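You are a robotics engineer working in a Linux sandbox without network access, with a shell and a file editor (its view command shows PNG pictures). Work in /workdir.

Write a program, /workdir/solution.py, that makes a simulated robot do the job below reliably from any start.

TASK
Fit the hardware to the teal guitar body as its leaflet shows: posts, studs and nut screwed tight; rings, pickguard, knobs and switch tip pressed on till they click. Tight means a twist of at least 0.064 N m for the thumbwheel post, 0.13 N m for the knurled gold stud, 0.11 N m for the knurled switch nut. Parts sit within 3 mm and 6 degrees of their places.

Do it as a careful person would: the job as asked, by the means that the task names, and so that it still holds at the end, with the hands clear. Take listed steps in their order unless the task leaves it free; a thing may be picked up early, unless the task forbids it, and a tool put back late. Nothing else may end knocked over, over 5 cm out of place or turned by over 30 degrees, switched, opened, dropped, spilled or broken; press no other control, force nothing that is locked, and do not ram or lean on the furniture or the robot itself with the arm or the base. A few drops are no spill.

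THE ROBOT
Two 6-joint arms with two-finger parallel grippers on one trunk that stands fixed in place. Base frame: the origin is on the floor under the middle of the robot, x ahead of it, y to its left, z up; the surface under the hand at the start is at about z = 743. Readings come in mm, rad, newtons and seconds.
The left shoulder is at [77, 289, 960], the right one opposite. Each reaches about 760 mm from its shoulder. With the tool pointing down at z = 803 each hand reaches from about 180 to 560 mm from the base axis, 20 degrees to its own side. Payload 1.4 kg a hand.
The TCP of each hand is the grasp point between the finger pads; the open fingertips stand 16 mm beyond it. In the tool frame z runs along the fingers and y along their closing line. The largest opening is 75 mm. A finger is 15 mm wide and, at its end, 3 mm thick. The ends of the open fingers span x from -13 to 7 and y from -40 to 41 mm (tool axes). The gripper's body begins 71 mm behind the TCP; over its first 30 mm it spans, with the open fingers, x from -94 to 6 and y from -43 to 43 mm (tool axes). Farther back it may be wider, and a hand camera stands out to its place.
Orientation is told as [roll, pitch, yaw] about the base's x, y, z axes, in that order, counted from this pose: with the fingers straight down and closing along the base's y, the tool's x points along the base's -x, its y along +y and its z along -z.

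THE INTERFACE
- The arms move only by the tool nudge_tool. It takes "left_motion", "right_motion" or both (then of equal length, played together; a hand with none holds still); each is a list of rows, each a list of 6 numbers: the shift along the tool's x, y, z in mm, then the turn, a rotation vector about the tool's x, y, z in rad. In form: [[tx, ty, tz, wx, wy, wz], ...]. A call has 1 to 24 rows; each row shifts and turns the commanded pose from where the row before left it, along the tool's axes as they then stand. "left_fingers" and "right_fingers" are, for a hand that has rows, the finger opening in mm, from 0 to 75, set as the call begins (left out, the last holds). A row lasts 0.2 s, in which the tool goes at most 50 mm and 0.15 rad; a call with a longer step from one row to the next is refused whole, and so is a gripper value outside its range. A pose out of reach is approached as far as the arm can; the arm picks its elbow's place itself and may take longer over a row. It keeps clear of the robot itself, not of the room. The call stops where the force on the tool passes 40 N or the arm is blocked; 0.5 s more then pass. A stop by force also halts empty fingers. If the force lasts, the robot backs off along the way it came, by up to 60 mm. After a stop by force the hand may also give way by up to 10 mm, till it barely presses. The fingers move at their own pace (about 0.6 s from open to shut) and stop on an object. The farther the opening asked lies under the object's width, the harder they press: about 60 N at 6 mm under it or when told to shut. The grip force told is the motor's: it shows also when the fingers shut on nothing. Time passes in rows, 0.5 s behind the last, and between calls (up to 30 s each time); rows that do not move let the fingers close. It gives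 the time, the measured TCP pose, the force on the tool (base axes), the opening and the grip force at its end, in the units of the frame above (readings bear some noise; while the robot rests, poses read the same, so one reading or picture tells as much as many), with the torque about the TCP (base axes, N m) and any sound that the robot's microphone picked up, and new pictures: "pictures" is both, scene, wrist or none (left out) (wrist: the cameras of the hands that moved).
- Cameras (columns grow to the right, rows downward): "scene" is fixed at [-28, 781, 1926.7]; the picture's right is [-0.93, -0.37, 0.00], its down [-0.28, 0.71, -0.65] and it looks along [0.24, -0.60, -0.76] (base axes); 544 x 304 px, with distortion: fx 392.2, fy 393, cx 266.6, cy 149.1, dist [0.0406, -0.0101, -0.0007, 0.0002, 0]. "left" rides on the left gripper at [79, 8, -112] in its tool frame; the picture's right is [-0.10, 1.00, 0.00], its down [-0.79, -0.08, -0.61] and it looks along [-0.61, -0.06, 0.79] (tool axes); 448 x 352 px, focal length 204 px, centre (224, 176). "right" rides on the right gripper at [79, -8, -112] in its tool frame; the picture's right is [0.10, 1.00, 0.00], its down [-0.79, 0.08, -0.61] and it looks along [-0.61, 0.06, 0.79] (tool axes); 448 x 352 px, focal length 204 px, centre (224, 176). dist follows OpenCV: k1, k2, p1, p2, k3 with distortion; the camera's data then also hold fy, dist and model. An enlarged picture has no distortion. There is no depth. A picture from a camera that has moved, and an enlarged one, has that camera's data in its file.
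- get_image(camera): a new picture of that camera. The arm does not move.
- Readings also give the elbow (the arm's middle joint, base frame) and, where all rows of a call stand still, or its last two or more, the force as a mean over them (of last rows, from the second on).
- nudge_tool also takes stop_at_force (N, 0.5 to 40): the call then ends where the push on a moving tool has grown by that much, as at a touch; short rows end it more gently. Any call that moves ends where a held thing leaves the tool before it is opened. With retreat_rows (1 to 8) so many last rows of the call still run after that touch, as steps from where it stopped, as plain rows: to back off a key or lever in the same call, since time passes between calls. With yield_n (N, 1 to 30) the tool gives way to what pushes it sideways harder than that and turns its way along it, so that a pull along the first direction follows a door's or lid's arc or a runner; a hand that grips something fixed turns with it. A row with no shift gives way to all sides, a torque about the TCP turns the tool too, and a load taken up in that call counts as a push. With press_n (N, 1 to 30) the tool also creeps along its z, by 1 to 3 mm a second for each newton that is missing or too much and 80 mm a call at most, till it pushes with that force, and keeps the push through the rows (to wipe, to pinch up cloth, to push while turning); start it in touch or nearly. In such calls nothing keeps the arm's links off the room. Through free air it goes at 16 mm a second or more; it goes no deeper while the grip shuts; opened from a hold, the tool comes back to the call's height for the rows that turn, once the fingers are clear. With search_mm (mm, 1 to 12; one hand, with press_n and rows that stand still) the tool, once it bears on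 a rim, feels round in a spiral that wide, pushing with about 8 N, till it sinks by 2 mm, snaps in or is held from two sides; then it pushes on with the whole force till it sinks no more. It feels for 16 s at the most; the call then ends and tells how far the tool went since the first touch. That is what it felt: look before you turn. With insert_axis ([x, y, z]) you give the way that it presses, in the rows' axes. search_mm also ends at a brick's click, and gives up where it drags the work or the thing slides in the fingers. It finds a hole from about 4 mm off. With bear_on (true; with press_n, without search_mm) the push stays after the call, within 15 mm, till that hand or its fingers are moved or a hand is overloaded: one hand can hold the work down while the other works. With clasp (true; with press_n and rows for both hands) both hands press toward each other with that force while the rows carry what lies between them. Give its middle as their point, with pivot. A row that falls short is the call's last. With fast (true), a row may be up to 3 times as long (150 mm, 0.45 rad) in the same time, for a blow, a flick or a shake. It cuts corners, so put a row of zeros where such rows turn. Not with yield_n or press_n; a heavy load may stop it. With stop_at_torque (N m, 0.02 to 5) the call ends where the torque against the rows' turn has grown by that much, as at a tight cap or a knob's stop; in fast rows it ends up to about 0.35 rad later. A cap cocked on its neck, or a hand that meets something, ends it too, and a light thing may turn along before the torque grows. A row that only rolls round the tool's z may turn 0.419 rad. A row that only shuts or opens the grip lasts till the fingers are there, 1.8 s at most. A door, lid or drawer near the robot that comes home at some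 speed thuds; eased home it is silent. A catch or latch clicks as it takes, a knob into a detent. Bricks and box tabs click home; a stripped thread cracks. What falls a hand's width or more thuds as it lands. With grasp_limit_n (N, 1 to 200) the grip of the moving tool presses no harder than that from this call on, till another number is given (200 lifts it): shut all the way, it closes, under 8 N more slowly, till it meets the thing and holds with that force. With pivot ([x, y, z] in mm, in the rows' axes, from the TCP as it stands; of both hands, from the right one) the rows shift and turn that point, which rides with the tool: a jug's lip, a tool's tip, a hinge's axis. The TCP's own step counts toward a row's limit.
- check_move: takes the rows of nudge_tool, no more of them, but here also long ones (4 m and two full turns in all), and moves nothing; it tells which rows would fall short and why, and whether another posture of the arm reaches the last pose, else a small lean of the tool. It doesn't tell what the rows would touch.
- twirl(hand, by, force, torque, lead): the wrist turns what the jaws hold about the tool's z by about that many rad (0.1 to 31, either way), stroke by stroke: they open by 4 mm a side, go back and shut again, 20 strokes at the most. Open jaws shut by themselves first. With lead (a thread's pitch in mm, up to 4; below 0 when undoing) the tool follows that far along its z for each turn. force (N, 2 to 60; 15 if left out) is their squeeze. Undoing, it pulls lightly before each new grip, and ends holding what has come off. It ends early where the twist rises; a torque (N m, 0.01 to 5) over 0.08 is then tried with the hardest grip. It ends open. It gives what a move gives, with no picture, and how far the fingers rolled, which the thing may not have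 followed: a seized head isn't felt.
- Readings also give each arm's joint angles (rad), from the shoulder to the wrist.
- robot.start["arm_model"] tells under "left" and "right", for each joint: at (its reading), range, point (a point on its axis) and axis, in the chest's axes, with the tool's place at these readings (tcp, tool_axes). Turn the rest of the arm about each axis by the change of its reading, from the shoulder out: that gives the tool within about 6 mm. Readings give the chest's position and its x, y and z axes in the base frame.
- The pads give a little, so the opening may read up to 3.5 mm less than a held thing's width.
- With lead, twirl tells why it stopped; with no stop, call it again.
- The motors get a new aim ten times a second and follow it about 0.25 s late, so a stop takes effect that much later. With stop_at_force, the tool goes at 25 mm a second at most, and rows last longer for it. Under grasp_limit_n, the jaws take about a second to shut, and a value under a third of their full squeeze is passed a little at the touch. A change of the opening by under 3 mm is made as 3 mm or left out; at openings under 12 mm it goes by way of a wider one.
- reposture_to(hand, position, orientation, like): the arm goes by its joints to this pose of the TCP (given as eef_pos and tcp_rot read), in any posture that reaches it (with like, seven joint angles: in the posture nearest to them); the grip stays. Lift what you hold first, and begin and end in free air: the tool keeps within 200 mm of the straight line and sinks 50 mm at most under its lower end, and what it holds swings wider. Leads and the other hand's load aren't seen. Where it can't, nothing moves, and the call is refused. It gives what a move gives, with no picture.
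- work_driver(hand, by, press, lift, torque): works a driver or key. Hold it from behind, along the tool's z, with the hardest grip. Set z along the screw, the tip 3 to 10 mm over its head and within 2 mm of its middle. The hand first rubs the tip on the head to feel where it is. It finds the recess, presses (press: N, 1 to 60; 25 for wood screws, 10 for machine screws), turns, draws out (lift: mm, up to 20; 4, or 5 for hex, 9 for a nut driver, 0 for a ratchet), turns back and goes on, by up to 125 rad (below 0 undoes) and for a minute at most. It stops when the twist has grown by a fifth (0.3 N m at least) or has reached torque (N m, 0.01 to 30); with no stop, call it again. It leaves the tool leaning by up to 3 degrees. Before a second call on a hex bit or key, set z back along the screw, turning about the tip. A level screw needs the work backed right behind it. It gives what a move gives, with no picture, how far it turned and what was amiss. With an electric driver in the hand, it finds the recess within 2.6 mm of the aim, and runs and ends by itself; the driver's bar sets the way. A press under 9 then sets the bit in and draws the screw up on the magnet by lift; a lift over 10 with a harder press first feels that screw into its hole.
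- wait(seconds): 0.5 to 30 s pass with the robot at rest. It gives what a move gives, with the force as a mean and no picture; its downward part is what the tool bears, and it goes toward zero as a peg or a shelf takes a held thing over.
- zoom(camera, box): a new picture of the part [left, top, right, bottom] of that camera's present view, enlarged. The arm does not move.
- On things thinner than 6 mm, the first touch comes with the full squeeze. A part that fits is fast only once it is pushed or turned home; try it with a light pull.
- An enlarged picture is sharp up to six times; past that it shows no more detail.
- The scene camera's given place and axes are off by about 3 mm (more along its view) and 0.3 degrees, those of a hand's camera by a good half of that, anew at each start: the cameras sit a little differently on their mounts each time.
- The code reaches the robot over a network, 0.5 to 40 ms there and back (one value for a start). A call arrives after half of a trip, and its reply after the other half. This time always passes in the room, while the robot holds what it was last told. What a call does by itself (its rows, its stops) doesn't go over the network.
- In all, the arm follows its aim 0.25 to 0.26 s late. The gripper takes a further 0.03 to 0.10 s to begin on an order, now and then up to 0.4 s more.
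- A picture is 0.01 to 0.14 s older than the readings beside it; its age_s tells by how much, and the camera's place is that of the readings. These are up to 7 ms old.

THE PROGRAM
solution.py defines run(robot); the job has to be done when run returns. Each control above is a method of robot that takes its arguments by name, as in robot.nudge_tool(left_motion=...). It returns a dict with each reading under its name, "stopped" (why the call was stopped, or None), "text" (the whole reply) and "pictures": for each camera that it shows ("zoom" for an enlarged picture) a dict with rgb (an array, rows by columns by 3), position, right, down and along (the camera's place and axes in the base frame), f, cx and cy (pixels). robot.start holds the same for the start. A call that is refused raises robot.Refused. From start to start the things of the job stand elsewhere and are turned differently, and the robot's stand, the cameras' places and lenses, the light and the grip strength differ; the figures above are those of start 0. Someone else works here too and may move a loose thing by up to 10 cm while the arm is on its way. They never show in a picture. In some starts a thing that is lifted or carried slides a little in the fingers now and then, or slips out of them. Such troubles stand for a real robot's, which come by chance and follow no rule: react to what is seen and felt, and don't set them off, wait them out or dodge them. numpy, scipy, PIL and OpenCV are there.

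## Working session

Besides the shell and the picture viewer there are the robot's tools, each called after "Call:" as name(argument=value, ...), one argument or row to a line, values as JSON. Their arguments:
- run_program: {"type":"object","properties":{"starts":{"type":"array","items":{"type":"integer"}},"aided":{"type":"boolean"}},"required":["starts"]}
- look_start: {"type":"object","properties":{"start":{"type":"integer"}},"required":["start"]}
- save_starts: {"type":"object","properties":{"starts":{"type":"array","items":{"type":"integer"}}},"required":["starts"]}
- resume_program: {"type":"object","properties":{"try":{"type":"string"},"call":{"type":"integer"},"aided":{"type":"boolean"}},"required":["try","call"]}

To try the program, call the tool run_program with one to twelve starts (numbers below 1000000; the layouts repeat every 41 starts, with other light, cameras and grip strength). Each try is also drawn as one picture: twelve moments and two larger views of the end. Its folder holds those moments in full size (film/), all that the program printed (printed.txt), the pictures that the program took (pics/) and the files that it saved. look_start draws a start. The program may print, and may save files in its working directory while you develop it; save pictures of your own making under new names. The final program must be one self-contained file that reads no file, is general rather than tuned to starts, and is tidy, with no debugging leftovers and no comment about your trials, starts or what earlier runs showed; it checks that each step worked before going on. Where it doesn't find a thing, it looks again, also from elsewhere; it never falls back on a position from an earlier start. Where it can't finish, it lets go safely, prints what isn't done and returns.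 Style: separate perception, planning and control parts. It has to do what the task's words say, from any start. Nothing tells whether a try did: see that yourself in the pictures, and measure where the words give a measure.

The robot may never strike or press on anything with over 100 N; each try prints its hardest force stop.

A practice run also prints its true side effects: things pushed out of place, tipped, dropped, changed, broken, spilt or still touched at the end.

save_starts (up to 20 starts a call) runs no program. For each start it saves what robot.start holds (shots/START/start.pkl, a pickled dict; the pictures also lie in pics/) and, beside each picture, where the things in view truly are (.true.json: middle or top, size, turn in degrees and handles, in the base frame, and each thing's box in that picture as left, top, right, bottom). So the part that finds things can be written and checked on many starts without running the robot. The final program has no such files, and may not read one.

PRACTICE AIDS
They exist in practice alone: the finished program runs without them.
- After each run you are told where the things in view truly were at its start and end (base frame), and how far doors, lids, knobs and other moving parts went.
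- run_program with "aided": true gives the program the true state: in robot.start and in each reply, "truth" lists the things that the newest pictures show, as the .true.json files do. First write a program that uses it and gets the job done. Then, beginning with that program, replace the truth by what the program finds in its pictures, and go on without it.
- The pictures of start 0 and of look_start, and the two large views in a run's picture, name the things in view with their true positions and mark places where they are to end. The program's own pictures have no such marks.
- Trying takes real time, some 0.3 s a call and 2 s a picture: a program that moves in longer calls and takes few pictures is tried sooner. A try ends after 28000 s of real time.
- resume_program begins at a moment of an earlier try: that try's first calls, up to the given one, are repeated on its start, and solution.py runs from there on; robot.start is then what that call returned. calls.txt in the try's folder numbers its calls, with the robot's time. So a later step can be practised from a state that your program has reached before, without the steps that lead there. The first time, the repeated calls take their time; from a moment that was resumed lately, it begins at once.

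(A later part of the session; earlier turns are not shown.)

View /workdir/v/a.png

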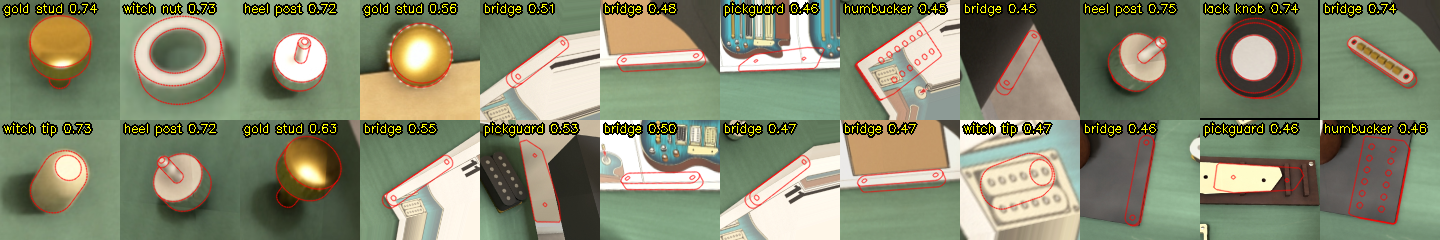

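```bash
cd /workdir && ls -la . src dev runs && wc -l src/* && cat src/00_head* src/10_geometry* src/15_kinematics*
```

```text
.:
total 44
drwxr-xr-x  9 agent agent 4096 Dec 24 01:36 .
drwxr-xr-x 22 root  root  4096 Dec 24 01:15 ..
drwxr-xr-x  3 agent agent 4096 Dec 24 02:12 dev
-rw-r--r--  1 agent agent  922 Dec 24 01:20 mont.py
drwxr-xr-x  2 agent agent 4096 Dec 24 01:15 pics
drwxr-xr-x 20 agent agent 4096 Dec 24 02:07 runs
drwxr-xr-x 22 agent agent 4096 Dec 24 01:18 shots
-rw-r--r--  1 agent agent 3244 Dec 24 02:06 solution.py
drwxr-xr-x  2 agent agent 4096 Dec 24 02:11 src
drwxr-xr-x  3 agent agent 4096 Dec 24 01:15 start0
drwxr-xr-x  2 agent agent 4096 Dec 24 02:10 v

dev:
total 181364
drwxr-xr-x 3 agent agent     4096 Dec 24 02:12 .
drwxr-xr-x 9 agent agent     4096 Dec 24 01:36 ..
-rw-r--r-- 1 agent agent     1436 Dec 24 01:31 C7.pkl
-rw-r--r-- 1 agent agent    92738 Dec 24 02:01 D10.pkl
-rw-r--r-- 1 agent agent  3122743 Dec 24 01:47 D9.pkl
-rw-r--r-- 1 agent agent 95952153 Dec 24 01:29 G7.pkl
-rw-r--r-- 1 agent agent 86406793 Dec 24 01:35 G8.pkl
drwxr-xr-x 2 agent agent     4096 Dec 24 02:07 __pycache__
-rw-r--r-- 1 agent agent     2025 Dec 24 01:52 a0.py
-rw-r--r-- 1 agent agent     3355 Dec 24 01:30 ba.py
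-rw-r--r-- 1 agent agent     5080 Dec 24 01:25 base.py
-rw-r--r-- 1 agent agent     1972 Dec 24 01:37 d1.py
-rw-r--r-- 1 agent agent      924 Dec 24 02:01 d10.py
-rw-r--r-- 1 agent agent     2221 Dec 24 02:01 d11.py
-rw-r--r-- 1 agent agent     1997 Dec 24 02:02 d12.py
-rw-r--r-- 1 agent agent     1105 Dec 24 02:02 d13.py
-rw-r--r-- 1 agent agent      446 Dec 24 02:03 d14.py
-rw-r--r-- 1 agent agent     1084 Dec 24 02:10 d15.py
-rw-r--r-- 1 agent agent      454 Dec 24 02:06 d16.py
-rw-r--r-- 1 agent agent      505 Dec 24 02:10 d17.py
-rw-r--r-- 1 agent agent     1799 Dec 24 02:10 d18.py
-rw-r--r-- 1 agent agent      887 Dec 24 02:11 d19.py
-rw-r--r-- 1 agent agent     1363 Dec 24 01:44 d2.py
-rw-r--r-- 1 agent agent     1152 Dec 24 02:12 d20.py
-rw-r--r-- 1 agent agent     1897 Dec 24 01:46 d3.py
-rw-r--r-- 1 agent agent     1307 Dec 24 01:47 d4.py
-rw-r--r-- 1 agent agent     1964 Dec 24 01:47 d5.py
-rw-r--r-- 1 agent agent     1952 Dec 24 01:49 d6.py
-rw-r--r-- 1 agent agent     1097 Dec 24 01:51 d7.py
-rw-r--r-- 1 agent agent      730 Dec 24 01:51 d8.py
-rw-r--r-- 1 agent agent      960 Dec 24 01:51 d9.py
-rw-r--r-- 1 agent agent     2554 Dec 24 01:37 dims.py
-rw-r--r-- 1 agent agent     1168 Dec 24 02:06 lib.py
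-rw-r--r-- 1 agent agent     1301 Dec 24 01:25 plot.py
-rw-r--r-- 1 agent agent     1995 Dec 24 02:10 spy.py
-rw-r--r-- 1 agent agent      717 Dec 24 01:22 stats.py

runs:
total 80
drwxr-xr-x 20 agent agent 4096 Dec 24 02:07 .
drwxr-xr-x  9 agent agent 4096 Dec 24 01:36 ..
drwxr-xr-x  3 agent agent 4096 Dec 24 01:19 002_start0
drwxr-xr-x  4 agent agent 4096 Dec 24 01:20 003_start1
drwxr-xr-x  4 agent agent 4096 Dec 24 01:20 004_start1
drwxr-xr-x  4 agent agent 4096 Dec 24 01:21 005_start1
drwxr-xr-x  4 agent agent 4096 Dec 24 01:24 006_start1
drwxr-xr-x  4 agent agent 4096 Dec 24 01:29 007_start1
drwxr-xr-x  4 agent agent 4096 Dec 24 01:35 008_start1
drwxr-xr-x  4 agent agent 4096 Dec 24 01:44 009_start2
drwxr-xr-x  4 agent agent 4096 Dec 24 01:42 009_start4
drwxr-xr-x  4 agent agent 4096 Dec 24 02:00 010_start1
drwxr-xr-x  4 agent agent 4096 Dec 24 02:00 010_start2
drwxr-xr-x  4 agent agent 4096 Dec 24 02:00 010_start4
drwxr-xr-x  4 agent agent 4096 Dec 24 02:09 011_start1
drwxr-xr-x  4 agent agent 4096 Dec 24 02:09 011_start11
drwxr-xr-x  4 agent agent 4096 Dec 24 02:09 011_start15
drwxr-xr-x  4 agent agent 4096 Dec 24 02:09 011_start2
drwxr-xr-x  4 agent agent 4096 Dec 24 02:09 011_start3
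drwxr-xr-x  4 agent agent 4096 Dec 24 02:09 011_start7

src:
total 76
drwxr-xr-x 2 agent agent  4096 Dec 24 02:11 .
drwxr-xr-x 9 agent agent  4096 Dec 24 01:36 ..
-rw-r--r-- 1 agent agent   312 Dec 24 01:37 00_head.py
-rw-r--r-- 1 agent agent  9737 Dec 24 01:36 10_geometry.py
-rw-r--r-- 1 agent agent  3238 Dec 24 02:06 15_kinematics.py
-rw-r--r-- 1 agent agent 10344 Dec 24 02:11 20_models.py
-rw-r--r-- 1 agent agent 12443 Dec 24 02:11 30_fitting.py
-rw-r--r-- 1 agent agent  3255 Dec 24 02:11 35_colours.py
-rw-r--r-- 1 agent agent  7560 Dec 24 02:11 37_parts.py
-rw-r--r-- 1 agent agent  8069 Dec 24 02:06 60_arm.py
   10 src/00_head.py
  240 src/10_geometry.py
   61 src/15_kinematics.py
  207 src/20_models.py
  227 src/30_fitting.py
   63 src/35_colours.py
  133 src/37_parts.py
  159 src/60_arm.py
 1100 total
"""Fit the hardware to the teal guitar body, in the order of its leaflet."""

from functools import cached_property

import cv2
import numpy as np
from scipy.interpolate import CubicSpline
from scipy.optimize import least_squares
from scipy.spatial import ConvexHull
from scipy.spatial.transform import Rotation
# =====================================================================================================
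# GEOMETRY: poses are 4 x 4 matrices in mm; shapes are edge samples, convex solids and coloured patches
# =====================================================================================================

X, Y, Z = np.eye(3)


def unit(v):
    v = np.asarray(v, float)
    return v / (np.linalg.norm(v, axis=-1, keepdims=True) + 1e-12)


def length(v):
    return float(np.linalg.norm(v))


def wrap(angle, period=2 * np.pi):
    return (angle + period / 2) % period - period / 2


def shift(*v):
    pose = np.eye(4)
    pose[:3, 3] = np.hstack(v)
    return pose


def turn(vector):
    pose = np.eye(4)
    pose[:3, :3] = cv2.Rodrigues(np.asarray(vector, float))[0]
    return pose


def turn_about(point, vector):
    return shift(point) @ turn(vector) @ shift(-np.asarray(point))


def rotvec(pose):
    return Rotation.from_matrix(pose[:3, :3]).as_rotvec()


def swing(a, b):
    """The least rotation vector that takes direction a to direction b."""
    axis = np.cross(unit(a), unit(b))
    return unit(axis) * np.arctan2(length(axis), unit(a) @ unit(b))


def inverse(pose):
    out = np.eye(4)
    out[:3, :3] = pose[:3, :3].T
    out[:3, 3] = -pose[:3, :3].T @ pose[:3, 3]
    return out


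def apply(pose, points):
    return np.asarray(points, float) @ pose[:3, :3].T + pose[:3, 3]


def origin(pose):
    return pose[:3, 3].copy()


def heading(pose):
    return float(np.arctan2(pose[1, 0], pose[0, 0]))


def lean(pose):
    return float(np.arccos(np.clip(pose[2, 2], -1, 1)))


def upright(pose):
    return turn_about(origin(pose), swing(pose[:3, 2], Z)) @ pose


def blend(a, b, share):
    pose = turn(share * rotvec(b @ inverse(a))) @ a
    pose[:3, 3] = (1 - share) * a[:3, 3] + share * b[:3, 3]
    return pose


def circle(radius, x=0.0, y=0.0, sides=36, phase=0.0):
    angle = phase + np.arange(sides) * 2 * np.pi / sides
    return np.c_[x + radius * np.cos(angle), y + radius * np.sin(angle)]


def oblong(width, depth, radius=0.01, x=0.0, y=0.0):
    """A rectangle with rounded corners, anticlockwise."""
    arc = np.linspace(0, np.pi / 2, int(2.5 + radius)) if radius > 0.1 else np.array([np.pi / 4])
    corners = []
    for k, (sx, sy) in enumerate([(1, 1), (-1, 1), (-1, -1), (1, -1)]):
        angle = arc + k * np.pi / 2
        corners.append(np.c_[x + sx * (width / 2 - radius) + radius * np.cos(angle),
                             y + sy * (depth / 2 - radius) + radius * np.sin(angle)])
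    return np.vstack(corners)


def inside(polygon, point):
    """Signed distance of a point from a polygon's rim, positive within."""
    return cv2.pointPolygonTest(np.asarray(polygon, np.float32)[:, :2].copy(), (float(point[0]), float(point[1])), True)


class Solid:
    """The convex hull of some points."""

    def __init__(self, corners, planes=None):
        self.corners = np.asarray(corners, float)
        self.planes = np.unique(ConvexHull(self.corners).equations.round(5), axis=0) if planes is None else planes
        self.middle = (self.corners.min(0) + self.corners.max(0)) / 2
        self.radius = np.linalg.norm(self.corners - self.middle, axis=1).max()

    def moved(self, pose):
        return Solid(apply(pose, self.corners), self.planes @ inverse(pose))

    def gap(self, points):
        """A lower bound of each point's distance from the solid, negative within."""
        return (points @ self.planes[:, :3].T + self.planes[:, 3]).max(1)

    def hides(self, points, eye, grow=-0.12):
        rays = unit(points - eye)
        near = np.flatnonzero(np.linalg.norm(np.cross(rays, self.middle - eye), axis=1) < self.radius + abs(grow))
        start = points[near] @ self.planes[:, :3].T + self.planes[:, 3] - grow
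        rate = -rays[near] @ self.planes[:, :3].T + 1e-9
        meet = -start / rate
        enter = np.where(rate < 0, meet, 0).max(1, initial=0)
        leave = np.where(rate > 0, meet, np.inf).min(1, initial=np.inf)
        hidden = np.zeros(len(points), bool)
        hidden[near] = enter < np.minimum(leave, np.linalg.norm(points[near] - eye, axis=1))
        return hidden


class Shape:
    """What a thing looks like and the room it takes, in its own frame."""

    def __init__(self, pitch=1.0):
        self.pitch = pitch
        self.edges = np.zeros((0, 14))   # point, tangent, normals of the two faces, crease or not, length
        self.patches = np.zeros((0, 7))  # point, normal, colour
        self.solids = []

    def lines(self, starts, ends, first, second, crease):
        size = np.linalg.norm(ends - starts, axis=1)
        count = np.where(size > 0.02, np.ceil(size / self.pitch + 0.013), 0).astype(int)
        index = np.repeat(np.arange(len(size)), count)
        share = np.concatenate([(np.arange(n) + 0.5) / max(n, 1) for n in count])[:, None]
        first, second = np.broadcast_to(first, starts.shape), np.broadcast_to(second, starts.shape)
        rows = np.c_[starts[index] + share * (ends - starts)[index], unit(ends - starts)[index], first[index],
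                     second[index], np.broadcast_to(crease, size.shape)[index], size[index] / count[index]]
        self.edges = np.vstack([self.edges, rows])
        return self

    def mark(self, outline, z, facing=1, closed=True):
        """A line on a level face: the rim of a hole or of a patch of colour."""
        ring = np.c_[outline, np.full(len(outline), z)]
        last = None if closed else -1
        return self.lines(ring[:last], np.roll(ring, -1, 0)[:last], facing * Z, facing * Z, 1)

    def paint(self, points, z, colour, normal=Z):
        points = np.atleast_2d(points)
        ones = np.ones((len(points), 1))
        self.patches = np.vstack([self.patches, np.c_[points, z * ones, normal * ones, colour * ones]])
        return self

    def block(self, outline, low, high):
        """A solid that shows no edges of its own."""
        self.solids.append(Solid([[*p, z] for p in outline for z in (low, high)]))
        return self

    def loft(self, outline, profile, colour=None, solid=True):
        """An outline swept through (inset, height) pairs, from below; a clockwise outline makes a hole."""
        side = unit((np.roll(outline, -1, 0) - outline) @ [[0, -1], [1, 0]])
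        before = np.roll(side, 1, 0)
        mitre = (side + before) / (1 + (side * before).sum(1))[:, None]
        rings = [np.c_[outline - inset * mitre, np.full(len(outline), z)] for inset, z in profile]
        faces = [unit(np.c_[side * (z1 - z0), np.full(len(side), i1 - i0)])
                 for (i0, z0), (i1, z1) in zip(profile, profile[1:])]
        for ring, under, over in zip(rings, [-Z] + faces, faces + [Z]):
            self.lines(ring, np.roll(ring, -1, 0), under, over, (under * over).sum(1) < 0.84)
        for low, high, face in zip(rings, rings[1:], faces):
            self.lines(low, high, face, np.roll(face, 1, 0), (face * np.roll(face, 1, 0)).sum(1) < 0.6)
            if colour is not None and high[0, 2] - low[0, 2] > 4:
                middle = (low + high + np.roll(low + high, -1, 0)) / 4
                self.paint(middle[::2, :2], middle[0, 2], colour, face[::2])
        if solid:
            self.solids.append(Solid(np.vstack(rings)))
        return self

    def lathe(self, profile, colour=None, x=0.0, y=0.0):
        """A convex body of revolution through (radius, height) pairs."""
        widest = max(r for r, _ in profile)
        return self.loft(circle(widest, x, y, 48 if widest > 4.4 else 24), [(widest - r, z) for r, z in profile], colour)

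    def add(self, other, pose):
        spin = pose[:3, :3].T
        e, p = other.edges, other.patches
        self.edges = np.vstack([self.edges, np.c_[apply(pose, e[:, :3]), e[:, 3:6] @ spin, e[:, 6:9] @ spin,
                                                  e[:, 9:12] @ spin, e[:, 12:]]])
        self.patches = np.vstack([self.patches, np.c_[apply(pose, p[:, :3]), p[:, 3:6] @ spin, p[:, 6]]])
        self.solids += other.placed(pose)
        return self

    def placed(self, pose):
        return [s.moved(pose) for s in self.solids]

    @cached_property
    def corners(self):
        points = np.vstack([s.corners for s in self.solids])
        return points[ConvexHull(points).vertices]

    @cached_property
    def middle(self):
        return (self.corners.min(0) + self.corners.max(0)) / 2

    @cached_property
    def radius(self):
        return float(np.linalg.norm(self.corners - self.middle, axis=1).max())

    def unhidden(self, rows, pose, eye, screens):
        own_eye = apply(inverse(pose), eye)
        for solid in self.solids:
            rows = rows[~solid.hides(rows[:, :3], own_eye)]
        for solid in screens:
            rows = rows[~solid.hides(apply(pose, rows[:, :3]), eye, 0.6)]
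        return rows

    def outline_from(self, pose, eye, screens=(), wanted=None):
        """Points, tangents and lengths of the edges that an eye sees."""
        e = self.edges
        look = unit(apply(inverse(pose), eye) - e[:, :3])
        first, second = (look * e[:, 6:9]).sum(1), (look * e[:, 9:12]).sum(1)
        e = e[(first * second < 0) | ((e[:, 12] > 0) & (np.minimum(first, second) > 0))]
        if wanted is not None:
            e = e[wanted(apply(pose, e[:, :3]))]
        e = self.unhidden(e, pose, eye, screens)
        return apply(pose, e[:, :3]), e[:, 3:6] @ pose[:3, :3].T, e[:, 13]

    def patches_from(self, pose, eye, screens=()):
        """Points and colours of the patches that an eye sees."""
        p = self.patches
        p = p[(unit(apply(inverse(pose), eye) - p[:, :3]) * p[:, 3:6]).sum(1) > 0.3]
        p = self.unhidden(p, pose, eye, screens)
        return apply(pose, p[:, :3]), p[:, 6].astype(int)
# =====================================================================================================
# KINEMATICS: six angles (azimuth, shoulder, elbow, wrist pitch, wrist yaw, roll), alike for both arms
# =====================================================================================================

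LINKS = np.array([(0, 0, 0), (20, 0, 0), (0, 0, 264), (-60, 0, 245), (0, 0, 73.9), (0, 0, 0), (44, 0, 166.5)])
AXES = np.array([Z, Y, Y, Y, -X, -Z])
RANGES = np.array([(-2.5, 2.5), (-1.535, 2.059), (0.25, 3.054), (-1.535, 1.535), (-1.535, 1.535), (-2.059, 2.059)])
USUAL_ANGLES = np.array([0, 0.7, 1.5, 0.9, 0, 0])
DOWN = np.diag([-1.0, 1.0, -1.0, 1.0])


def joint_frames(base, angles):
    """The frames of the six joints and of the tool, for one set of angles or an array of them."""
    angles = np.asarray(angles, float)
    frame, frames = shift(base), []
    for k, axis in enumerate(AXES):
        cross = np.zeros((4, 4))
        cross[:3, :3] = np.cross(np.eye(3), axis)
        angle = angles[..., k, None, None]
        frame = frame @ shift(LINKS[k]) @ (np.eye(4) + np.sin(angle) * cross + (1 - np.cos(angle)) * (cross @ cross))
        frames.append(frame)
    return frames + [frame @ shift(LINKS[-1])]


def forward(base, angles):
    return joint_frames(base, angles)[-1]


def jacobian_at(base, angles, point):
    """How a point that rides on the tool shifts, and how the tool turns, with each joint."""
    frames = joint_frames(base, angles)[:-1]
    axes = np.array([frame[:3, :3] @ axis for frame, axis in zip(frames, AXES)])
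    return np.vstack([np.cross(axes, point - np.array([origin(frame) for frame in frames])).T, axes.T])


def backward(base, tools):
    """The angles for one tool pose or an array of them, elbow up; not numbers where it is too far."""
    wrist = tools[..., :3, 3] - tools[..., :3, :3] @ LINKS[-1] - base
    azimuth = np.arctan2(wrist[..., 1], wrist[..., 0])
    out = np.stack([np.cos(azimuth), np.sin(azimuth), 0 * azimuth], -1)
    side = np.einsum("...i,...ij->...j", np.cross(Z, out), tools[..., :3, :3])
    pitch = np.arctan2((out * tools[..., :3, 2]).sum(-1), tools[..., 2, 2]) % (2 * np.pi)
    far = (out * wrist).sum(-1) - LINKS[1, 0] - LINKS[4, 2] * np.sin(pitch)
    high = wrist[..., 2] - LINKS[4, 2] * np.cos(pitch)
    upper, fore = length(LINKS[2]), length(LINKS[3])
    with np.errstate(invalid="ignore"):
        bend = np.arccos((far ** 2 + high ** 2 - upper ** 2 - fore ** 2) / (2 * upper * fore))
    shoulder = np.arctan2(far, high) - np.arctan2(fore * np.sin(bend), upper + fore * np.cos(bend))
    elbow = bend - np.arctan2(LINKS[3, 0], LINKS[3, 2])
    return np.stack([azimuth, shoulder, elbow, pitch - shoulder - elbow, np.arcsin(np.clip(side[..., 2], -1, 1)),
                     np.arctan2(-side[..., 0], side[..., 1])], -1)


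def leeway(angles):
    """How far the angles are from the nearest joint limit; negative beyond it."""
    return np.nan_to_num(np.minimum(angles - RANGES[:, 0], RANGES[:, 1] - angles).min(-1), nan=-1.0)


def hand_pose(point, yaw=0.0, tilt=0.0):
    """Fingers down with the camera behind them; tilt swings the fingers away from the camera's side."""
    return shift(point) @ turn(Z * yaw) @ turn(-Y * tilt) @ DOWN
```

```bash
cd /workdir && cat src/20_models* src/30_fitting*
```

```text
# =====================================================================================================
# THE THINGS: each part has its origin in the middle of its foot and its z up, as it is fitted
# =====================================================================================================

GREEN, CREAM, GOLD, AMBER, BLACK, STEEL, TEAL = range(7)

# The body's frame: on its top, in the middle pickup cavity; x toward the neck.
POST_HOLES = [(-102, 37), (-102, -37)]
STUD_HOLES = [(-150, 41), (-150, -41)]
CAVITIES = [(-56, 0), (0, 0), (56, 0)]
GUARD_PINS = [(-6, -71), (66, -71)]
TONE_POTS = [(-126, -80), (-174, -98)]
VOLUME_POTS = [(-74, -98), (-120, -126)]
SWITCH = (116, 84)
BODY_RIM = [(161.0, 29.6), (151.5, 32.7), (144.0, 36.4), (142.5, 45.9), (151.7, 57.1), (165.5, 64.6), (171.3, 75.4),
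            (169.7, 93.6), (156.1, 108.9), (129.6, 119.2), (100.2, 121.4), (79.0, 116.5), (55.6, 105.9), (31.5, 97.8),
            (10.6, 97.7), (-17.5, 107.4), (-50.9, 130.8), (-82.6, 145.5), (-117.8, 150.0), (-156.1, 142.3),
            (-191.1, 119.8), (-214.4, 86.9), (-228.1, 42.7), (-231.0, 0.0), (-228.3, -43.3), (-216.9, -83.8),
            (-194.6, -119.4), (-164.7, -141.5), (-125.0, -151.9), (-89.3, -149.1), (-57.9, -136.5), (-27.9, -114.0),
            (-4.4, -101.8), (17.6, -99.1), (40.0, -103.1), (59.2, -111.4), (77.9, -118.4), (100.1, -120.7),
            (119.3, -114.9), (128.9, -98.8), (125.5, -82.5), (112.9, -66.7), (108.2, -55.2), (116.7, -40.6),
            (135.1, -33.6), (152.1, -32.9), (160.1, -30.2)]


def body_rim():
    along = np.r_[0, np.cumsum(np.linalg.norm(np.diff(BODY_RIM, axis=0), axis=1))]
    return CubicSpline(along, BODY_RIM)(np.linspace(0, along[-1], 500))


def body_shape():
    s = Shape(1.5).mark(body_rim(), 0, closed=False)
    s.mark(np.array([(160, 27.4), (88.1, 27.4), (88.1, -27.4), (160, -27.4)]), 0, closed=False)
    for place in CAVITIES:
        s.mark(oblong(37.9, 69.9, 2.1, *place), 0)
    for place in POST_HOLES:
        s.mark(circle(6.1, *place), 0.4).mark(circle(3.15, *place), 0.4)
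    for place in STUD_HOLES:
        s.lathe([(5.95, 0), (5.95, 3.05)], None, *place).mark(circle(3.9, *place), 3.05)
    for place in GUARD_PINS:
        s.lathe([(5.05, 0), (5.05, 6.0)], None, *place)
        s.lathe([(1.95, 6.0), (1.95, 11.0), (1.0, 12.0)], None, *place)
    for place in TONE_POTS + VOLUME_POTS:
        s.loft(circle(6.6, *place, 6, np.pi / 6), [(0, 0), (0, 3.0)])
        s.lathe([(2.9, 3.0), (2.9, 12.9), (2.0, 14.0)], None, *place)
    s.lathe([(5.96, 0), (5.96, 8.2), (5.0, 10.1)], None, *SWITCH)
    return s.lathe([(2.0, 10.1), (2.0, 27.1), (1.0, 28.1)], None, *SWITCH)


def post_shape():
    s = Shape().lathe([(1.95, 0), (2.95, 1.05), (2.95, 9.0)]).lathe([(8.58, 9.0), (8.58, 17.0)])
    return s.lathe([(2.0, 17.0), (2.0, 28.8), (1.0, 30.0)]).paint(circle(5, sides=12), 17, STEEL)


def stud_shape():
    s = Shape().lathe([(2.4, 0), (3.3, 0.9), (3.3, 16.5)], GOLD)
    s.lathe([(9.25, 16.5), (9.25, 24.0), (6, 25.2), (1, 25.9)], GOLD)
    return s.paint(circle(4, sides=12), 26, GOLD)


def knob_shape(colour):
    s = Shape().lathe([(12.5, 0), (12.5, 13.9), (10.95, 15.45)], colour).mark(circle(7.1), 15.7)
    return s.paint(circle(9, sides=12), 15.45, colour).paint(circle(4, sides=8), 15.7, STEEL)


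def washer_shape(radius, bore, height, colour):
    s = Shape().lathe([(radius, 0), (radius, height)]).mark(circle(bore), height).mark(circle(bore), 0, -1)
    return s.paint(circle((radius + bore) / 2, sides=16), height, colour)


def nut_shape():
    return washer_shape(9.15, 5.9, 6.55, STEEL)


def plate_shape():
    return washer_shape(17, 6.36, 3.0, CREAM)


def tip_shape():
    s = Shape().lathe([(5.05, 0), (5.05, 14.2), (4.5, 16.3), (2.9, 18.0)], CREAM)
    return s.paint(circle(1, sides=4), 18.0, CREAM)


def tailpiece_shape():
    s = Shape().loft(oblong(17.0, 60.0, 2), [(0, 0), (0, 11.0), (0.3, 12.2), (1.1, 13.1), (2.4, 13.5)], GOLD)
    for y in (-41, 41):
        s.lathe([(11, 0), (11, 7.0)], None, 0, y).mark(circle(6.3, 0, y), 7.0).paint(circle(9, 0, y, 6), 7.0, GOLD)
    return s.paint([(0, y) for y in range(-24, 25, 6)], 13.5, GOLD)


def bridge_shape():
    s = Shape().loft(oblong(14.0, 88.1, 6.85), [(0, 0), (0, 9.0)])
    for y in (-37, 37):
        s.mark(circle(2.35, 0, y, 24), 9.0).paint(circle(5, 0, y, 6), 9.0, STEEL)
    return s.block(oblong(3, 58), 9.0, 12).paint([(0, y) for y in (-26, -16, -5, 5, 16, 26)], 12, GOLD)


def humbucker_shape(colour):
    s = Shape(1.5).loft(oblong(36.9, 68.9, 3.0), [(0, 0), (0, 2.0)])
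    if colour == STEEL:
        s.loft(oblong(37.0, 69.0, 2.6), [(0, 3.2), (0, 20.6), (0.3, 21.6), (1.0, 22.3), (2.1, 22.6)])
    else:
        s.loft(oblong(35.0, 67.0, 6.0), [(0, 2.0), (0, 20.0)], BLACK)
        for x in (-9.45, 9.45):
            s.loft(oblong(18.2, 68.8, 8.2, x), [(0, 20.0), (0, 22.6)])
    for x in (-9.5, 9.5):
        for k in range(-5, 6, 2):
            s.mark(circle(2.5, x, k * 5.08, 12), 23)
        s.paint([(x, k * 5.08) for k in range(-4, 5, 2)] * 2, 22.6, colour)
    return s


def ring_shape():
    s = Shape(1.5).loft(oblong(46.05, 90, 3.1), [(0, 0), (0, 8.0)], solid=False)
    s.loft(oblong(38.0, 70.0, 2.0)[::-1], [(0, 0), (0, 8.0)], solid=False)
    for sign in (-1, 1):
        s.block(oblong(4, 86, x=21 * sign), 0, 8.0).block(oblong(42, 10, y=40 * sign), 0, 8.0)
        s.paint([(21 * sign, y) for y in range(-30, 31, 12)] + [(x, 40 * sign) for x in (-10, 0, 10)], 8.0, CREAM)
    return s


def pickguard_shape():
    rim = np.array([(-60.13, -15.98), (-56.97, -18.74), (-34.39, -22.01), (43.6, -13.88), (46.99, -11.13),
                    (59.45, 8.25), (56.02, 17.69), (53.2, 19.66), (-55.43, 19.66), (-58.46, 16.15)])
    s = Shape(1.5).mark(rim, 3).block(rim, 0, 3)
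    for x in (-36, 36):
        s.mark(circle(2.35, x, 0, 24), 3)
    return s.paint([(x, y) for x in range(-48, 50, 19) for y in (-8, 12)], 3, CREAM)


def finger_solids(sign):
    levels = [(16.3, -4.8, 5, 1.8), (10, -11.5, 5, 3.1), (-12, -37, 5.8, 6.9), (-38, -72, 6.5, 18), (-56, -78, 7, 22)]
    rings = [[(x, y * sign, z) for x in (back, front) for y in (0, thick)] for z, back, front, thick in levels]
    return [Solid(sum(rings[:3], [])), Solid(sum(rings[2:], []))]


FINGERS = {sign: finger_solids(sign) for sign in (-1, 1)}
PALM = Solid([(x, y, z) for x in (-94, 8) for y in (-46, 46) for z in (-101, -54)])


def hand_solids(tool, opening):
    return [s.moved(tool @ shift(0, sign * opening / 2, 0)) for sign in FINGERS for s in FINGERS[sign]] + [PALM.moved(tool)]


def fingers_shape(opening):
    """The outline of both fingers as the hand's own camera sees it."""
    outline = np.array([(6.5, 18.2, -38), (5.8, 7.85, -11.64), (5.2, 4.8, 7), (5.2, 3.9, 12.5), (5.2, 0.66, 16.3),
                        (-4.35, 0.22, 16.3), (-16.76, 0.22, 2.65), (-23, 0.66, 0), (-37, 1.98, -12)])
    s = Shape(0.7)
    for sign in (-1, 1):
        points = (outline + Y * opening / 2) * [1, sign, 1]
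        s.lines(points[:-1], points[1:], -Z, -Z, 1)
    return s


def camera_mount(sign):
    mount = shift(79.1, 7.8 * sign, -112.2)
    right, along = unit([-0.0975 * sign, 0.9952, 0]), unit([-0.609, -0.05966 * sign, 0.791])
    mount[:3, :3] = np.column_stack([right, np.cross(along, right), along])
    return mount


BODY = body_shape()
BODY_HEIGHT = 45.0     # of its top over the table
BODY_LEVEL = 785.0     # of its top, roughly


class Kind:
    """A kind of part, how it can lie and be held, and how it is made fast.

    folds: its rotational symmetry, 0 if round. lying: the turns about its y with which it can rest on a table.
    grips: (x, y, yaw of the hand). width: between the fingers. floor: the lowest the fingers may reach on it.
    entry: how far above its seat it first meets the body. torque (N m) is for screwed parts.
    """

    def __init__(self, name, shape, folds, width, floor, entry, lying=(), grips=None, clicks=False, torque=0.0,
                 two_faced=False):
        self.name, self.shape, self.folds, self.width, self.floor, self.entry = name, shape, folds, width, floor, entry
        self.lying, self.clicks, self.torque, self.two_faced = np.radians(lying), clicks, torque, two_faced
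        self.grips = grips or [(0, 0, yaw) for yaw in np.arange(24) * np.pi / 12]
        self.colours = sorted(set(shape.patches[:, 6].astype(int)))


def across(*places):
    return [(0, y, yaw) for y in places for yaw in (-np.pi / 2, np.pi / 2)]


POST = Kind("thumbwheel post", post_shape(), 0, 17.2, 8.0, 9.5, [90], torque=0.064)
STUD = Kind("gold stud", stud_shape(), 0, 18.5, 17.3, 17.0, [70, 90, 180], torque=0.13)
NUT = Kind("switch nut", nut_shape(), 0, 18.3, 1.0, 25.2, [90], torque=0.11, two_faced=True)
TAILPIECE = Kind("tailpiece", tailpiece_shape(), 2, 17.0, 3.0, 3.1, [90, 180], across(0, -14, 14))
BRIDGE = Kind("bridge", bridge_shape(), 2, 14.0, 1.8, 13.0, [90, 180], across(0, -16, 16))
HUMBUCKERS = [Kind(f"{name} humbucker", humbucker_shape(colour), 2, 37.0, 14.5, 13.0, [90, 180], across(0, -14, 14))
              for name, colour in (("black", BLACK), ("silver", STEEL), ("cream", CREAM))]
RING = Kind("pickup ring", ring_shape(), 2, 46.0, 1.8, 10.0, [], across(0, -12, 12, -30, 30), clicks=True)
PICKGUARD = Kind("pickguard", pickguard_shape(), 1, 38.0, 0.0, 6.0, [],
                 [(x, 0.6 + 0.052 * x, 0.052 + yaw) for x in (0, -20) for yaw in (0, np.pi)], clicks=True)
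TONE_KNOB, VOLUME_KNOB = (Kind(f"{name} knob", knob_shape(colour), 0, 25.0, 3.0, 11.0, [90, 180], clicks=True)
                          for name, colour in (("black", BLACK), ("amber", AMBER)))
PLATE = Kind("switch plate", plate_shape(), 0, 34.0, 0.0, 28.2, two_faced=True)
TIP = Kind("switch tip", tip_shape(), 0, 10.1, 4.0, 12.0, [90], clicks=True)

# The leaflet's steps: what goes where, as the seated part's pose in the body's frame.
STEPS = [(kind, shift(*place, height)) for kind, places, height in [
    (POST, POST_HOLES, -8.6), (TAILPIECE, [np.mean(STUD_HOLES, 0)], 0), (STUD, STUD_HOLES, -9.5),
    (BRIDGE, [np.mean(POST_HOLES, 0)], 8.4), *[(kind, [place], -13) for kind, place in zip(HUMBUCKERS, CAVITIES)],
    (RING, CAVITIES, 0), (PICKGUARD, [np.mean(GUARD_PINS, 0)], 6), (TONE_KNOB, TONE_POTS, 3),
    (VOLUME_KNOB, VOLUME_POTS, 3), (PLATE, [SWITCH], 0), (NUT, [SWITCH], 3), (TIP, [SWITCH], 16)] for place in places]
# =====================================================================================================
# PERCEPTION 1: fitting known shapes to the edges in pictures
# =====================================================================================================

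CONTRAST = np.array([[0.25, 0.3, 0.15], [1.1, -1.1, 0.0], [0.4, 0.4, -0.8]], np.float32)


def tones_of(rgb):
    """Logarithmic brightness and hue, in which an edge is as strong in shade as in light."""
    return np.log(rgb + 40) @ CONTRAST.T


def sample(image, pixels):
    """Bilinear look-up at picture coordinates, in which a pixel's middle lies at a half."""
    grid = (np.asarray(pixels, np.float32) - 0.5).reshape(len(pixels), -1, 2)
    values = cv2.remap(image, grid, None, cv2.INTER_LINEAR, borderMode=cv2.BORDER_REPLICATE)
    return values.reshape(pixels.shape[:-1] + image.shape[2:])


class Picture:
    """A picture with its camera; the camera's x is the picture's right, its y down and its z the view."""

    def __init__(self, rgb, f, centre, camera, hand=()):
        self.rgb, self.f, self.centre, self.camera, self.hand = rgb, f, np.asarray(centre, float), camera, list(hand)
        self.size = np.array(rgb.shape[1::-1])
        self.eye = origin(camera)

    @cached_property
    def smooth(self):
        return cv2.GaussianBlur(self.rgb.astype(np.float32), (0, 0), 0.7)

    @cached_property
    def tones(self):
        return tones_of(self.smooth)

    @cached_property
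    def pyramid(self):
        return [cv2.resize(self.rgb, None, fx=0.5 ** k, fy=0.5 ** k, interpolation=cv2.INTER_AREA) for k in range(4)]

    @cached_property
    def clear(self):
        """Where the camera's own hand is not, at a quarter of the size."""
        mask = np.ones(self.size[::-1] // 4, np.float32)
        for solid in self.hand:
            cv2.fillConvexPoly(mask, cv2.convexHull(np.int32(np.clip(self.project(solid.corners) / 4, -3e3, 3e3))), 0)
        return cv2.erode(mask, None, iterations=1 + int(self.f / 200))

    def depth(self, points):
        return (points - self.eye) @ self.camera[:3, 2]

    def project(self, points):
        local = (points - self.eye) @ self.camera[:3, :3]
        return self.centre + self.f * local[..., :2] / np.maximum(local[..., 2:], 1e-3)

    def rays(self, pixels):
        flat = (np.asarray(pixels, float) - self.centre) / self.f
        return flat @ self.camera[:3, :2].T + self.camera[:3, 2]

    def on_level(self, pixels, z):
        rays = self.rays(pixels)
        return self.eye + rays * (z - self.eye[2]) / np.minimum(rays[..., 2:], -1e-3)

    def shows(self, points, margin=3):
        pixels = self.project(points)
        return ((pixels > margin) & (pixels < self.size - margin)).all(-1)

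    def restaged(self, camera, middle, half, per_px):
        """What a camera in the same place, turned another way, shows of so many mm round a point."""
        size = 2 * np.int32(np.ones(2) * half / per_px)
        local = apply(inverse(camera), middle)
        view = Picture(np.zeros((*size[::-1], 0)), local[2] / per_px, size / 2 - local[:2] / per_px, camera, self.hand)
        points = self.eye + view.rays(np.dstack(np.meshgrid(*[np.arange(n) + 0.5 for n in size])))
        pixels = np.clip(self.project(points), -1e4, 1e4)
        level = int(np.clip(np.log2(self.f / max(self.depth(middle), 50) * per_px) + 0.3, 0, 3))
        view.rgb = sample(self.pyramid[level], pixels / 2 ** level)
        view.filled = self.shows(points, 0) & (sample(self.clear, pixels / 4) > 0.5)
        return view

    def from_above(self, middle, half, per_px):
        return self.restaged(shift(self.eye) @ np.diag([1.0, -1, -1, 1]), middle, half, per_px)

    def toward(self, middle, half, per_px):
        camera = turn_about(self.eye, swing(self.camera[:3, 2], middle - self.eye)) @ self.camera
        return self.restaged(camera, middle, half, per_px)

    def across(self, points, tangents):
        """Where edge points lie in the picture, and the directions across the edges there."""
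        pixels = self.project(points)
        return pixels, unit(self.project(points + 0.1 * tangents) - pixels) @ [[0, -1], [1, 0]]


def pieced_together(whole, tiles):
    """One picture from enlarged parts of a view, each brought to the exposure of the whole."""
    zoom = tiles[0].f / whole.f
    low = max((tile.size[1] - tile.centre[1]) / zoom for tile in tiles) + whole.centre[1]
    size = int(whole.size[0] * zoom) // 8 * 8, int(low * zoom) // 8 * 8
    canvas = cv2.resize(whole.rgb, None, fx=zoom, fy=zoom)[:size[1], :size[0]].copy()
    for tile in tiles:
        scale = zoom * whole.f / tile.f
        place = np.c_[scale * np.eye(2), zoom * whole.centre - scale * tile.centre + (scale - 1) / 2]
        under = cv2.warpAffine(canvas, place, tuple(tile.size.tolist()), flags=cv2.WARP_INVERSE_MAP)
        gain = np.median((under[::6, ::6] + 1.0) / (tile.rgb[::6, ::6] + 1.0), axis=(0, 1))
        cv2.warpAffine(np.uint8(np.clip(tile.rgb * gain, 0, 255)), place, size, canvas, borderMode=cv2.BORDER_TRANSPARENT)
    return Picture(canvas, zoom * whole.f, zoom * whole.centre, whole.camera, whole.hand)


class Sighting:
    """A fitted pose, the share of its outline that the pictures confirm, and how much of it was in view (mm)."""

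    def __init__(self, pose, support=0.0, seen=0.0, spread=None):
        self.pose, self.support, self.seen = pose, support, seen
        self.spread = np.full(6, np.inf) if spread is None else spread


def edge_candidates(picture, pixels, normals, reach):
    """Offsets and strengths of the strongest steps in tone along each normal."""
    steps = np.arange(-reach - 2, reach + 3, dtype=float)
    line = pixels[:, None] + steps[None, :, None] * normals[:, None]
    along = (normals @ [[0, 1], [-1, 0]])[:, None]
    left, middle, right = (sample(picture.smooth, line + k * along) for k in (-1.5, 0, 1.5))
    profile = (left + middle + right) / 3
    tones = tones_of(profile)
    slope = np.linalg.norm((profile[:, 2:] - profile[:, :-2]) @ CONTRAST.T * [2.5, 1, 1], axis=2)
    contrast = np.linalg.norm(tones[:, 3:-1] - tones[:, 1:-3], axis=2)
    askew = np.linalg.norm(tones_of(right) - tones_of(left), axis=2)[:, 2:-2] / 1.5
    before, here, after = slope[:, :-2], slope[:, 1:-1], slope[:, 2:]
    strength = np.where((here >= before) & (here > after), np.maximum(contrast - askew, 0), 0)
    offset = steps[2:-2] + np.clip(0.5 * (before - after) / np.minimum(before - 2 * here + after, -1e-6), -0.5, 0.5)
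    best = np.argsort(-strength, axis=1)[:, :4]
    return np.take_along_axis(offset, best, 1), np.take_along_axis(strength, best, 1)


class Matches:
    """The visible edge points of a shape, each with the picture edges found near it."""

    def __init__(self, shape, pose, pictures, screens, reach):
        parts = []
        for picture in pictures:
            points, tangents, sizes = shape.outline_from(pose, picture.eye, [*screens, *picture.hand], picture.shows)
            if len(points):
                pixels, normals = picture.across(points, tangents)
                scale = picture.f / picture.depth(points)
                axes = picture.camera[:3, :3]
                slopes = (normals @ axes[:, :2].T - np.outer(((pixels - picture.centre) * normals).sum(1) / picture.f,
                                                             axes[:, 2])) * scale[:, None]
                span = np.linalg.norm(picture.project(points + sizes[:, None] * tangents) - pixels, axis=1)
                parts.append((points, slopes, np.minimum(span, 6), sizes, *edge_candidates(picture, pixels, normals, reach)))
        self.count = sum(len(p[0]) for p in parts)
        if self.count:
            self.points, self.slopes, self.span, self.sizes, self.offsets, strengths = map(np.concatenate, zip(*parts))
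            self.trust = strengths ** 3 / (strengths ** 3 + 0.035 ** 3)
            self.appeal = self.trust * np.minimum(strengths, 0.3) ** 0.5

    def choose(self, moved, width):
        """For edge points moved so far across (px): the offsets of their likeliest edges, and how well those fit."""
        near = 1 / (1 + ((self.offsets - moved[:, None]) / width) ** 2) ** 2
        pick = np.arange(self.count), np.argmax(self.appeal * np.sqrt(near), axis=1)
        return self.offsets[pick], (self.trust * near)[pick]


def fit(shape, pose, pictures, screens=(), loose=(5.0, 0.1), reaches=(8, 4, 3), anchor=None, pivot=None):
    """Refine a pose on the pictures' edges.

    loose tells how far the pose may be off the anchor (itself, unless given): mm and rad, as one figure
    each or per base axis, or else a 6 x 6 information matrix. Turns are about the pivot.
    """
    anchor = pose if anchor is None else anchor
    pivot = shape.middle if pivot is None else pivot
    prior = loose if len(loose) == 6 else np.diag(np.r_[np.ones(3) * loose[0], np.ones(3) * loose[1]] ** -2)
    for reach in reaches:
        matches = Matches(shape, pose, pictures, screens, reach)
        if matches.count < 8:
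            return Sighting(pose)
        centre = apply(pose, pivot)
        jacobian = np.c_[matches.slopes, np.cross(matches.points - centre, matches.slopes)]
        astray = np.r_[centre - apply(anchor, pivot), rotvec(pose @ inverse(anchor))]
        step = np.zeros(6)
        for width in np.geomspace(reach, max(1.2, reach / 4), 5):
            offsets, weights = matches.choose(jacobian @ step, width)
            weighted = jacobian.T * weights * matches.span / 3
            information = weighted @ jacobian + prior
            step = np.linalg.solve(information, weighted @ offsets - prior @ astray)
        pose = shift(step[:3]) @ turn_about(centre, step[3:]) @ pose
    support = np.average(matches.choose(jacobian @ step, 2.2)[1], weights=matches.span)
    return Sighting(pose, float(support), float(matches.sizes.sum()), np.sqrt(np.diag(np.linalg.inv(information))))


class EdgeField:
    """How much edge of each direction a picture has near each place, at a reduced scale."""

    def __init__(self, picture, scale):
        self.picture, self.scale = picture, min(scale, 1.0)
        tones = cv2.resize(picture.tones, None, fx=self.scale, fy=self.scale, interpolation=cv2.INTER_AREA)
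        gx, gy = (cv2.Scharr(tones, cv2.CV_32F, *d, scale=1 / 16) for d in ((1, 0), (0, 1)))
        xx, xy, yy = (gx * gx).sum(2), (gx * gy).sum(2), (gy * gy).sum(2)
        power = xx + yy
        self.cos = (xx - yy) / (power + 0.07 ** 2)
        self.sin = 2 * xy / (power + 0.07 ** 2)

    def slide(self, shape, pose, screens, reach, colours=None):
        """Slide a shape across the view, by up to reach (mm), to where it matches best: (score, pose)."""
        picture, screens = self.picture, [*screens, *self.picture.hand]
        points, tangents, sizes = shape.outline_from(pose, picture.eye, screens, lambda p: picture.shows(p, -60))
        if len(points) < 8:
            return -1.0, pose
        pick = np.searchsorted(np.cumsum(sizes), np.linspace(0, sizes.sum(), 152)[1:-1])
        pixels, normals = picture.across(points[pick], tangents[pick])
        per_mm = self.scale * picture.f / np.median(picture.depth(points))
        span = int(reach * per_mm) + 1
        score = (self.gather(self.cos, pixels, normals[:, 0] ** 2 - normals[:, 1] ** 2, span)
                 + self.gather(self.sin, pixels, 2 * normals[:, 0] * normals[:, 1], span)) / len(pick)
        if colours is not None:
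            spots, kinds = shape.patches_from(pose, picture.eye, screens)
            for kind in set(kinds):
                chosen = spots[kinds == kind]
                score += 0.4 * self.gather(colours[..., kind], picture.project(chosen), np.ones(len(chosen)), span) / len(spots)
        offsets = (np.arange(-span, span + 1) / span) ** 2
        score -= 0.03 * (offsets[:, None] + offsets[None])
        row, column = np.unravel_index(np.argmax(score), score.shape)
        return float(score[row, column]), shift(picture.camera[:3, :2] @ [column - span, row - span] / per_mm) @ pose

    def gather(self, image, pixels, weights, span):
        pad = 2 * span + 1
        padded = np.pad(image, pad)
        corner = np.clip(np.floor(pixels * self.scale).astype(int) + pad - span, 0, np.array(padded.shape[::-1]) - pad)
        windows = np.lib.stride_tricks.sliding_window_view(padded, (pad, pad))
        return np.tensordot(weights.astype(np.float32), windows[corner[:, 1], corner[:, 0]], 1)
```

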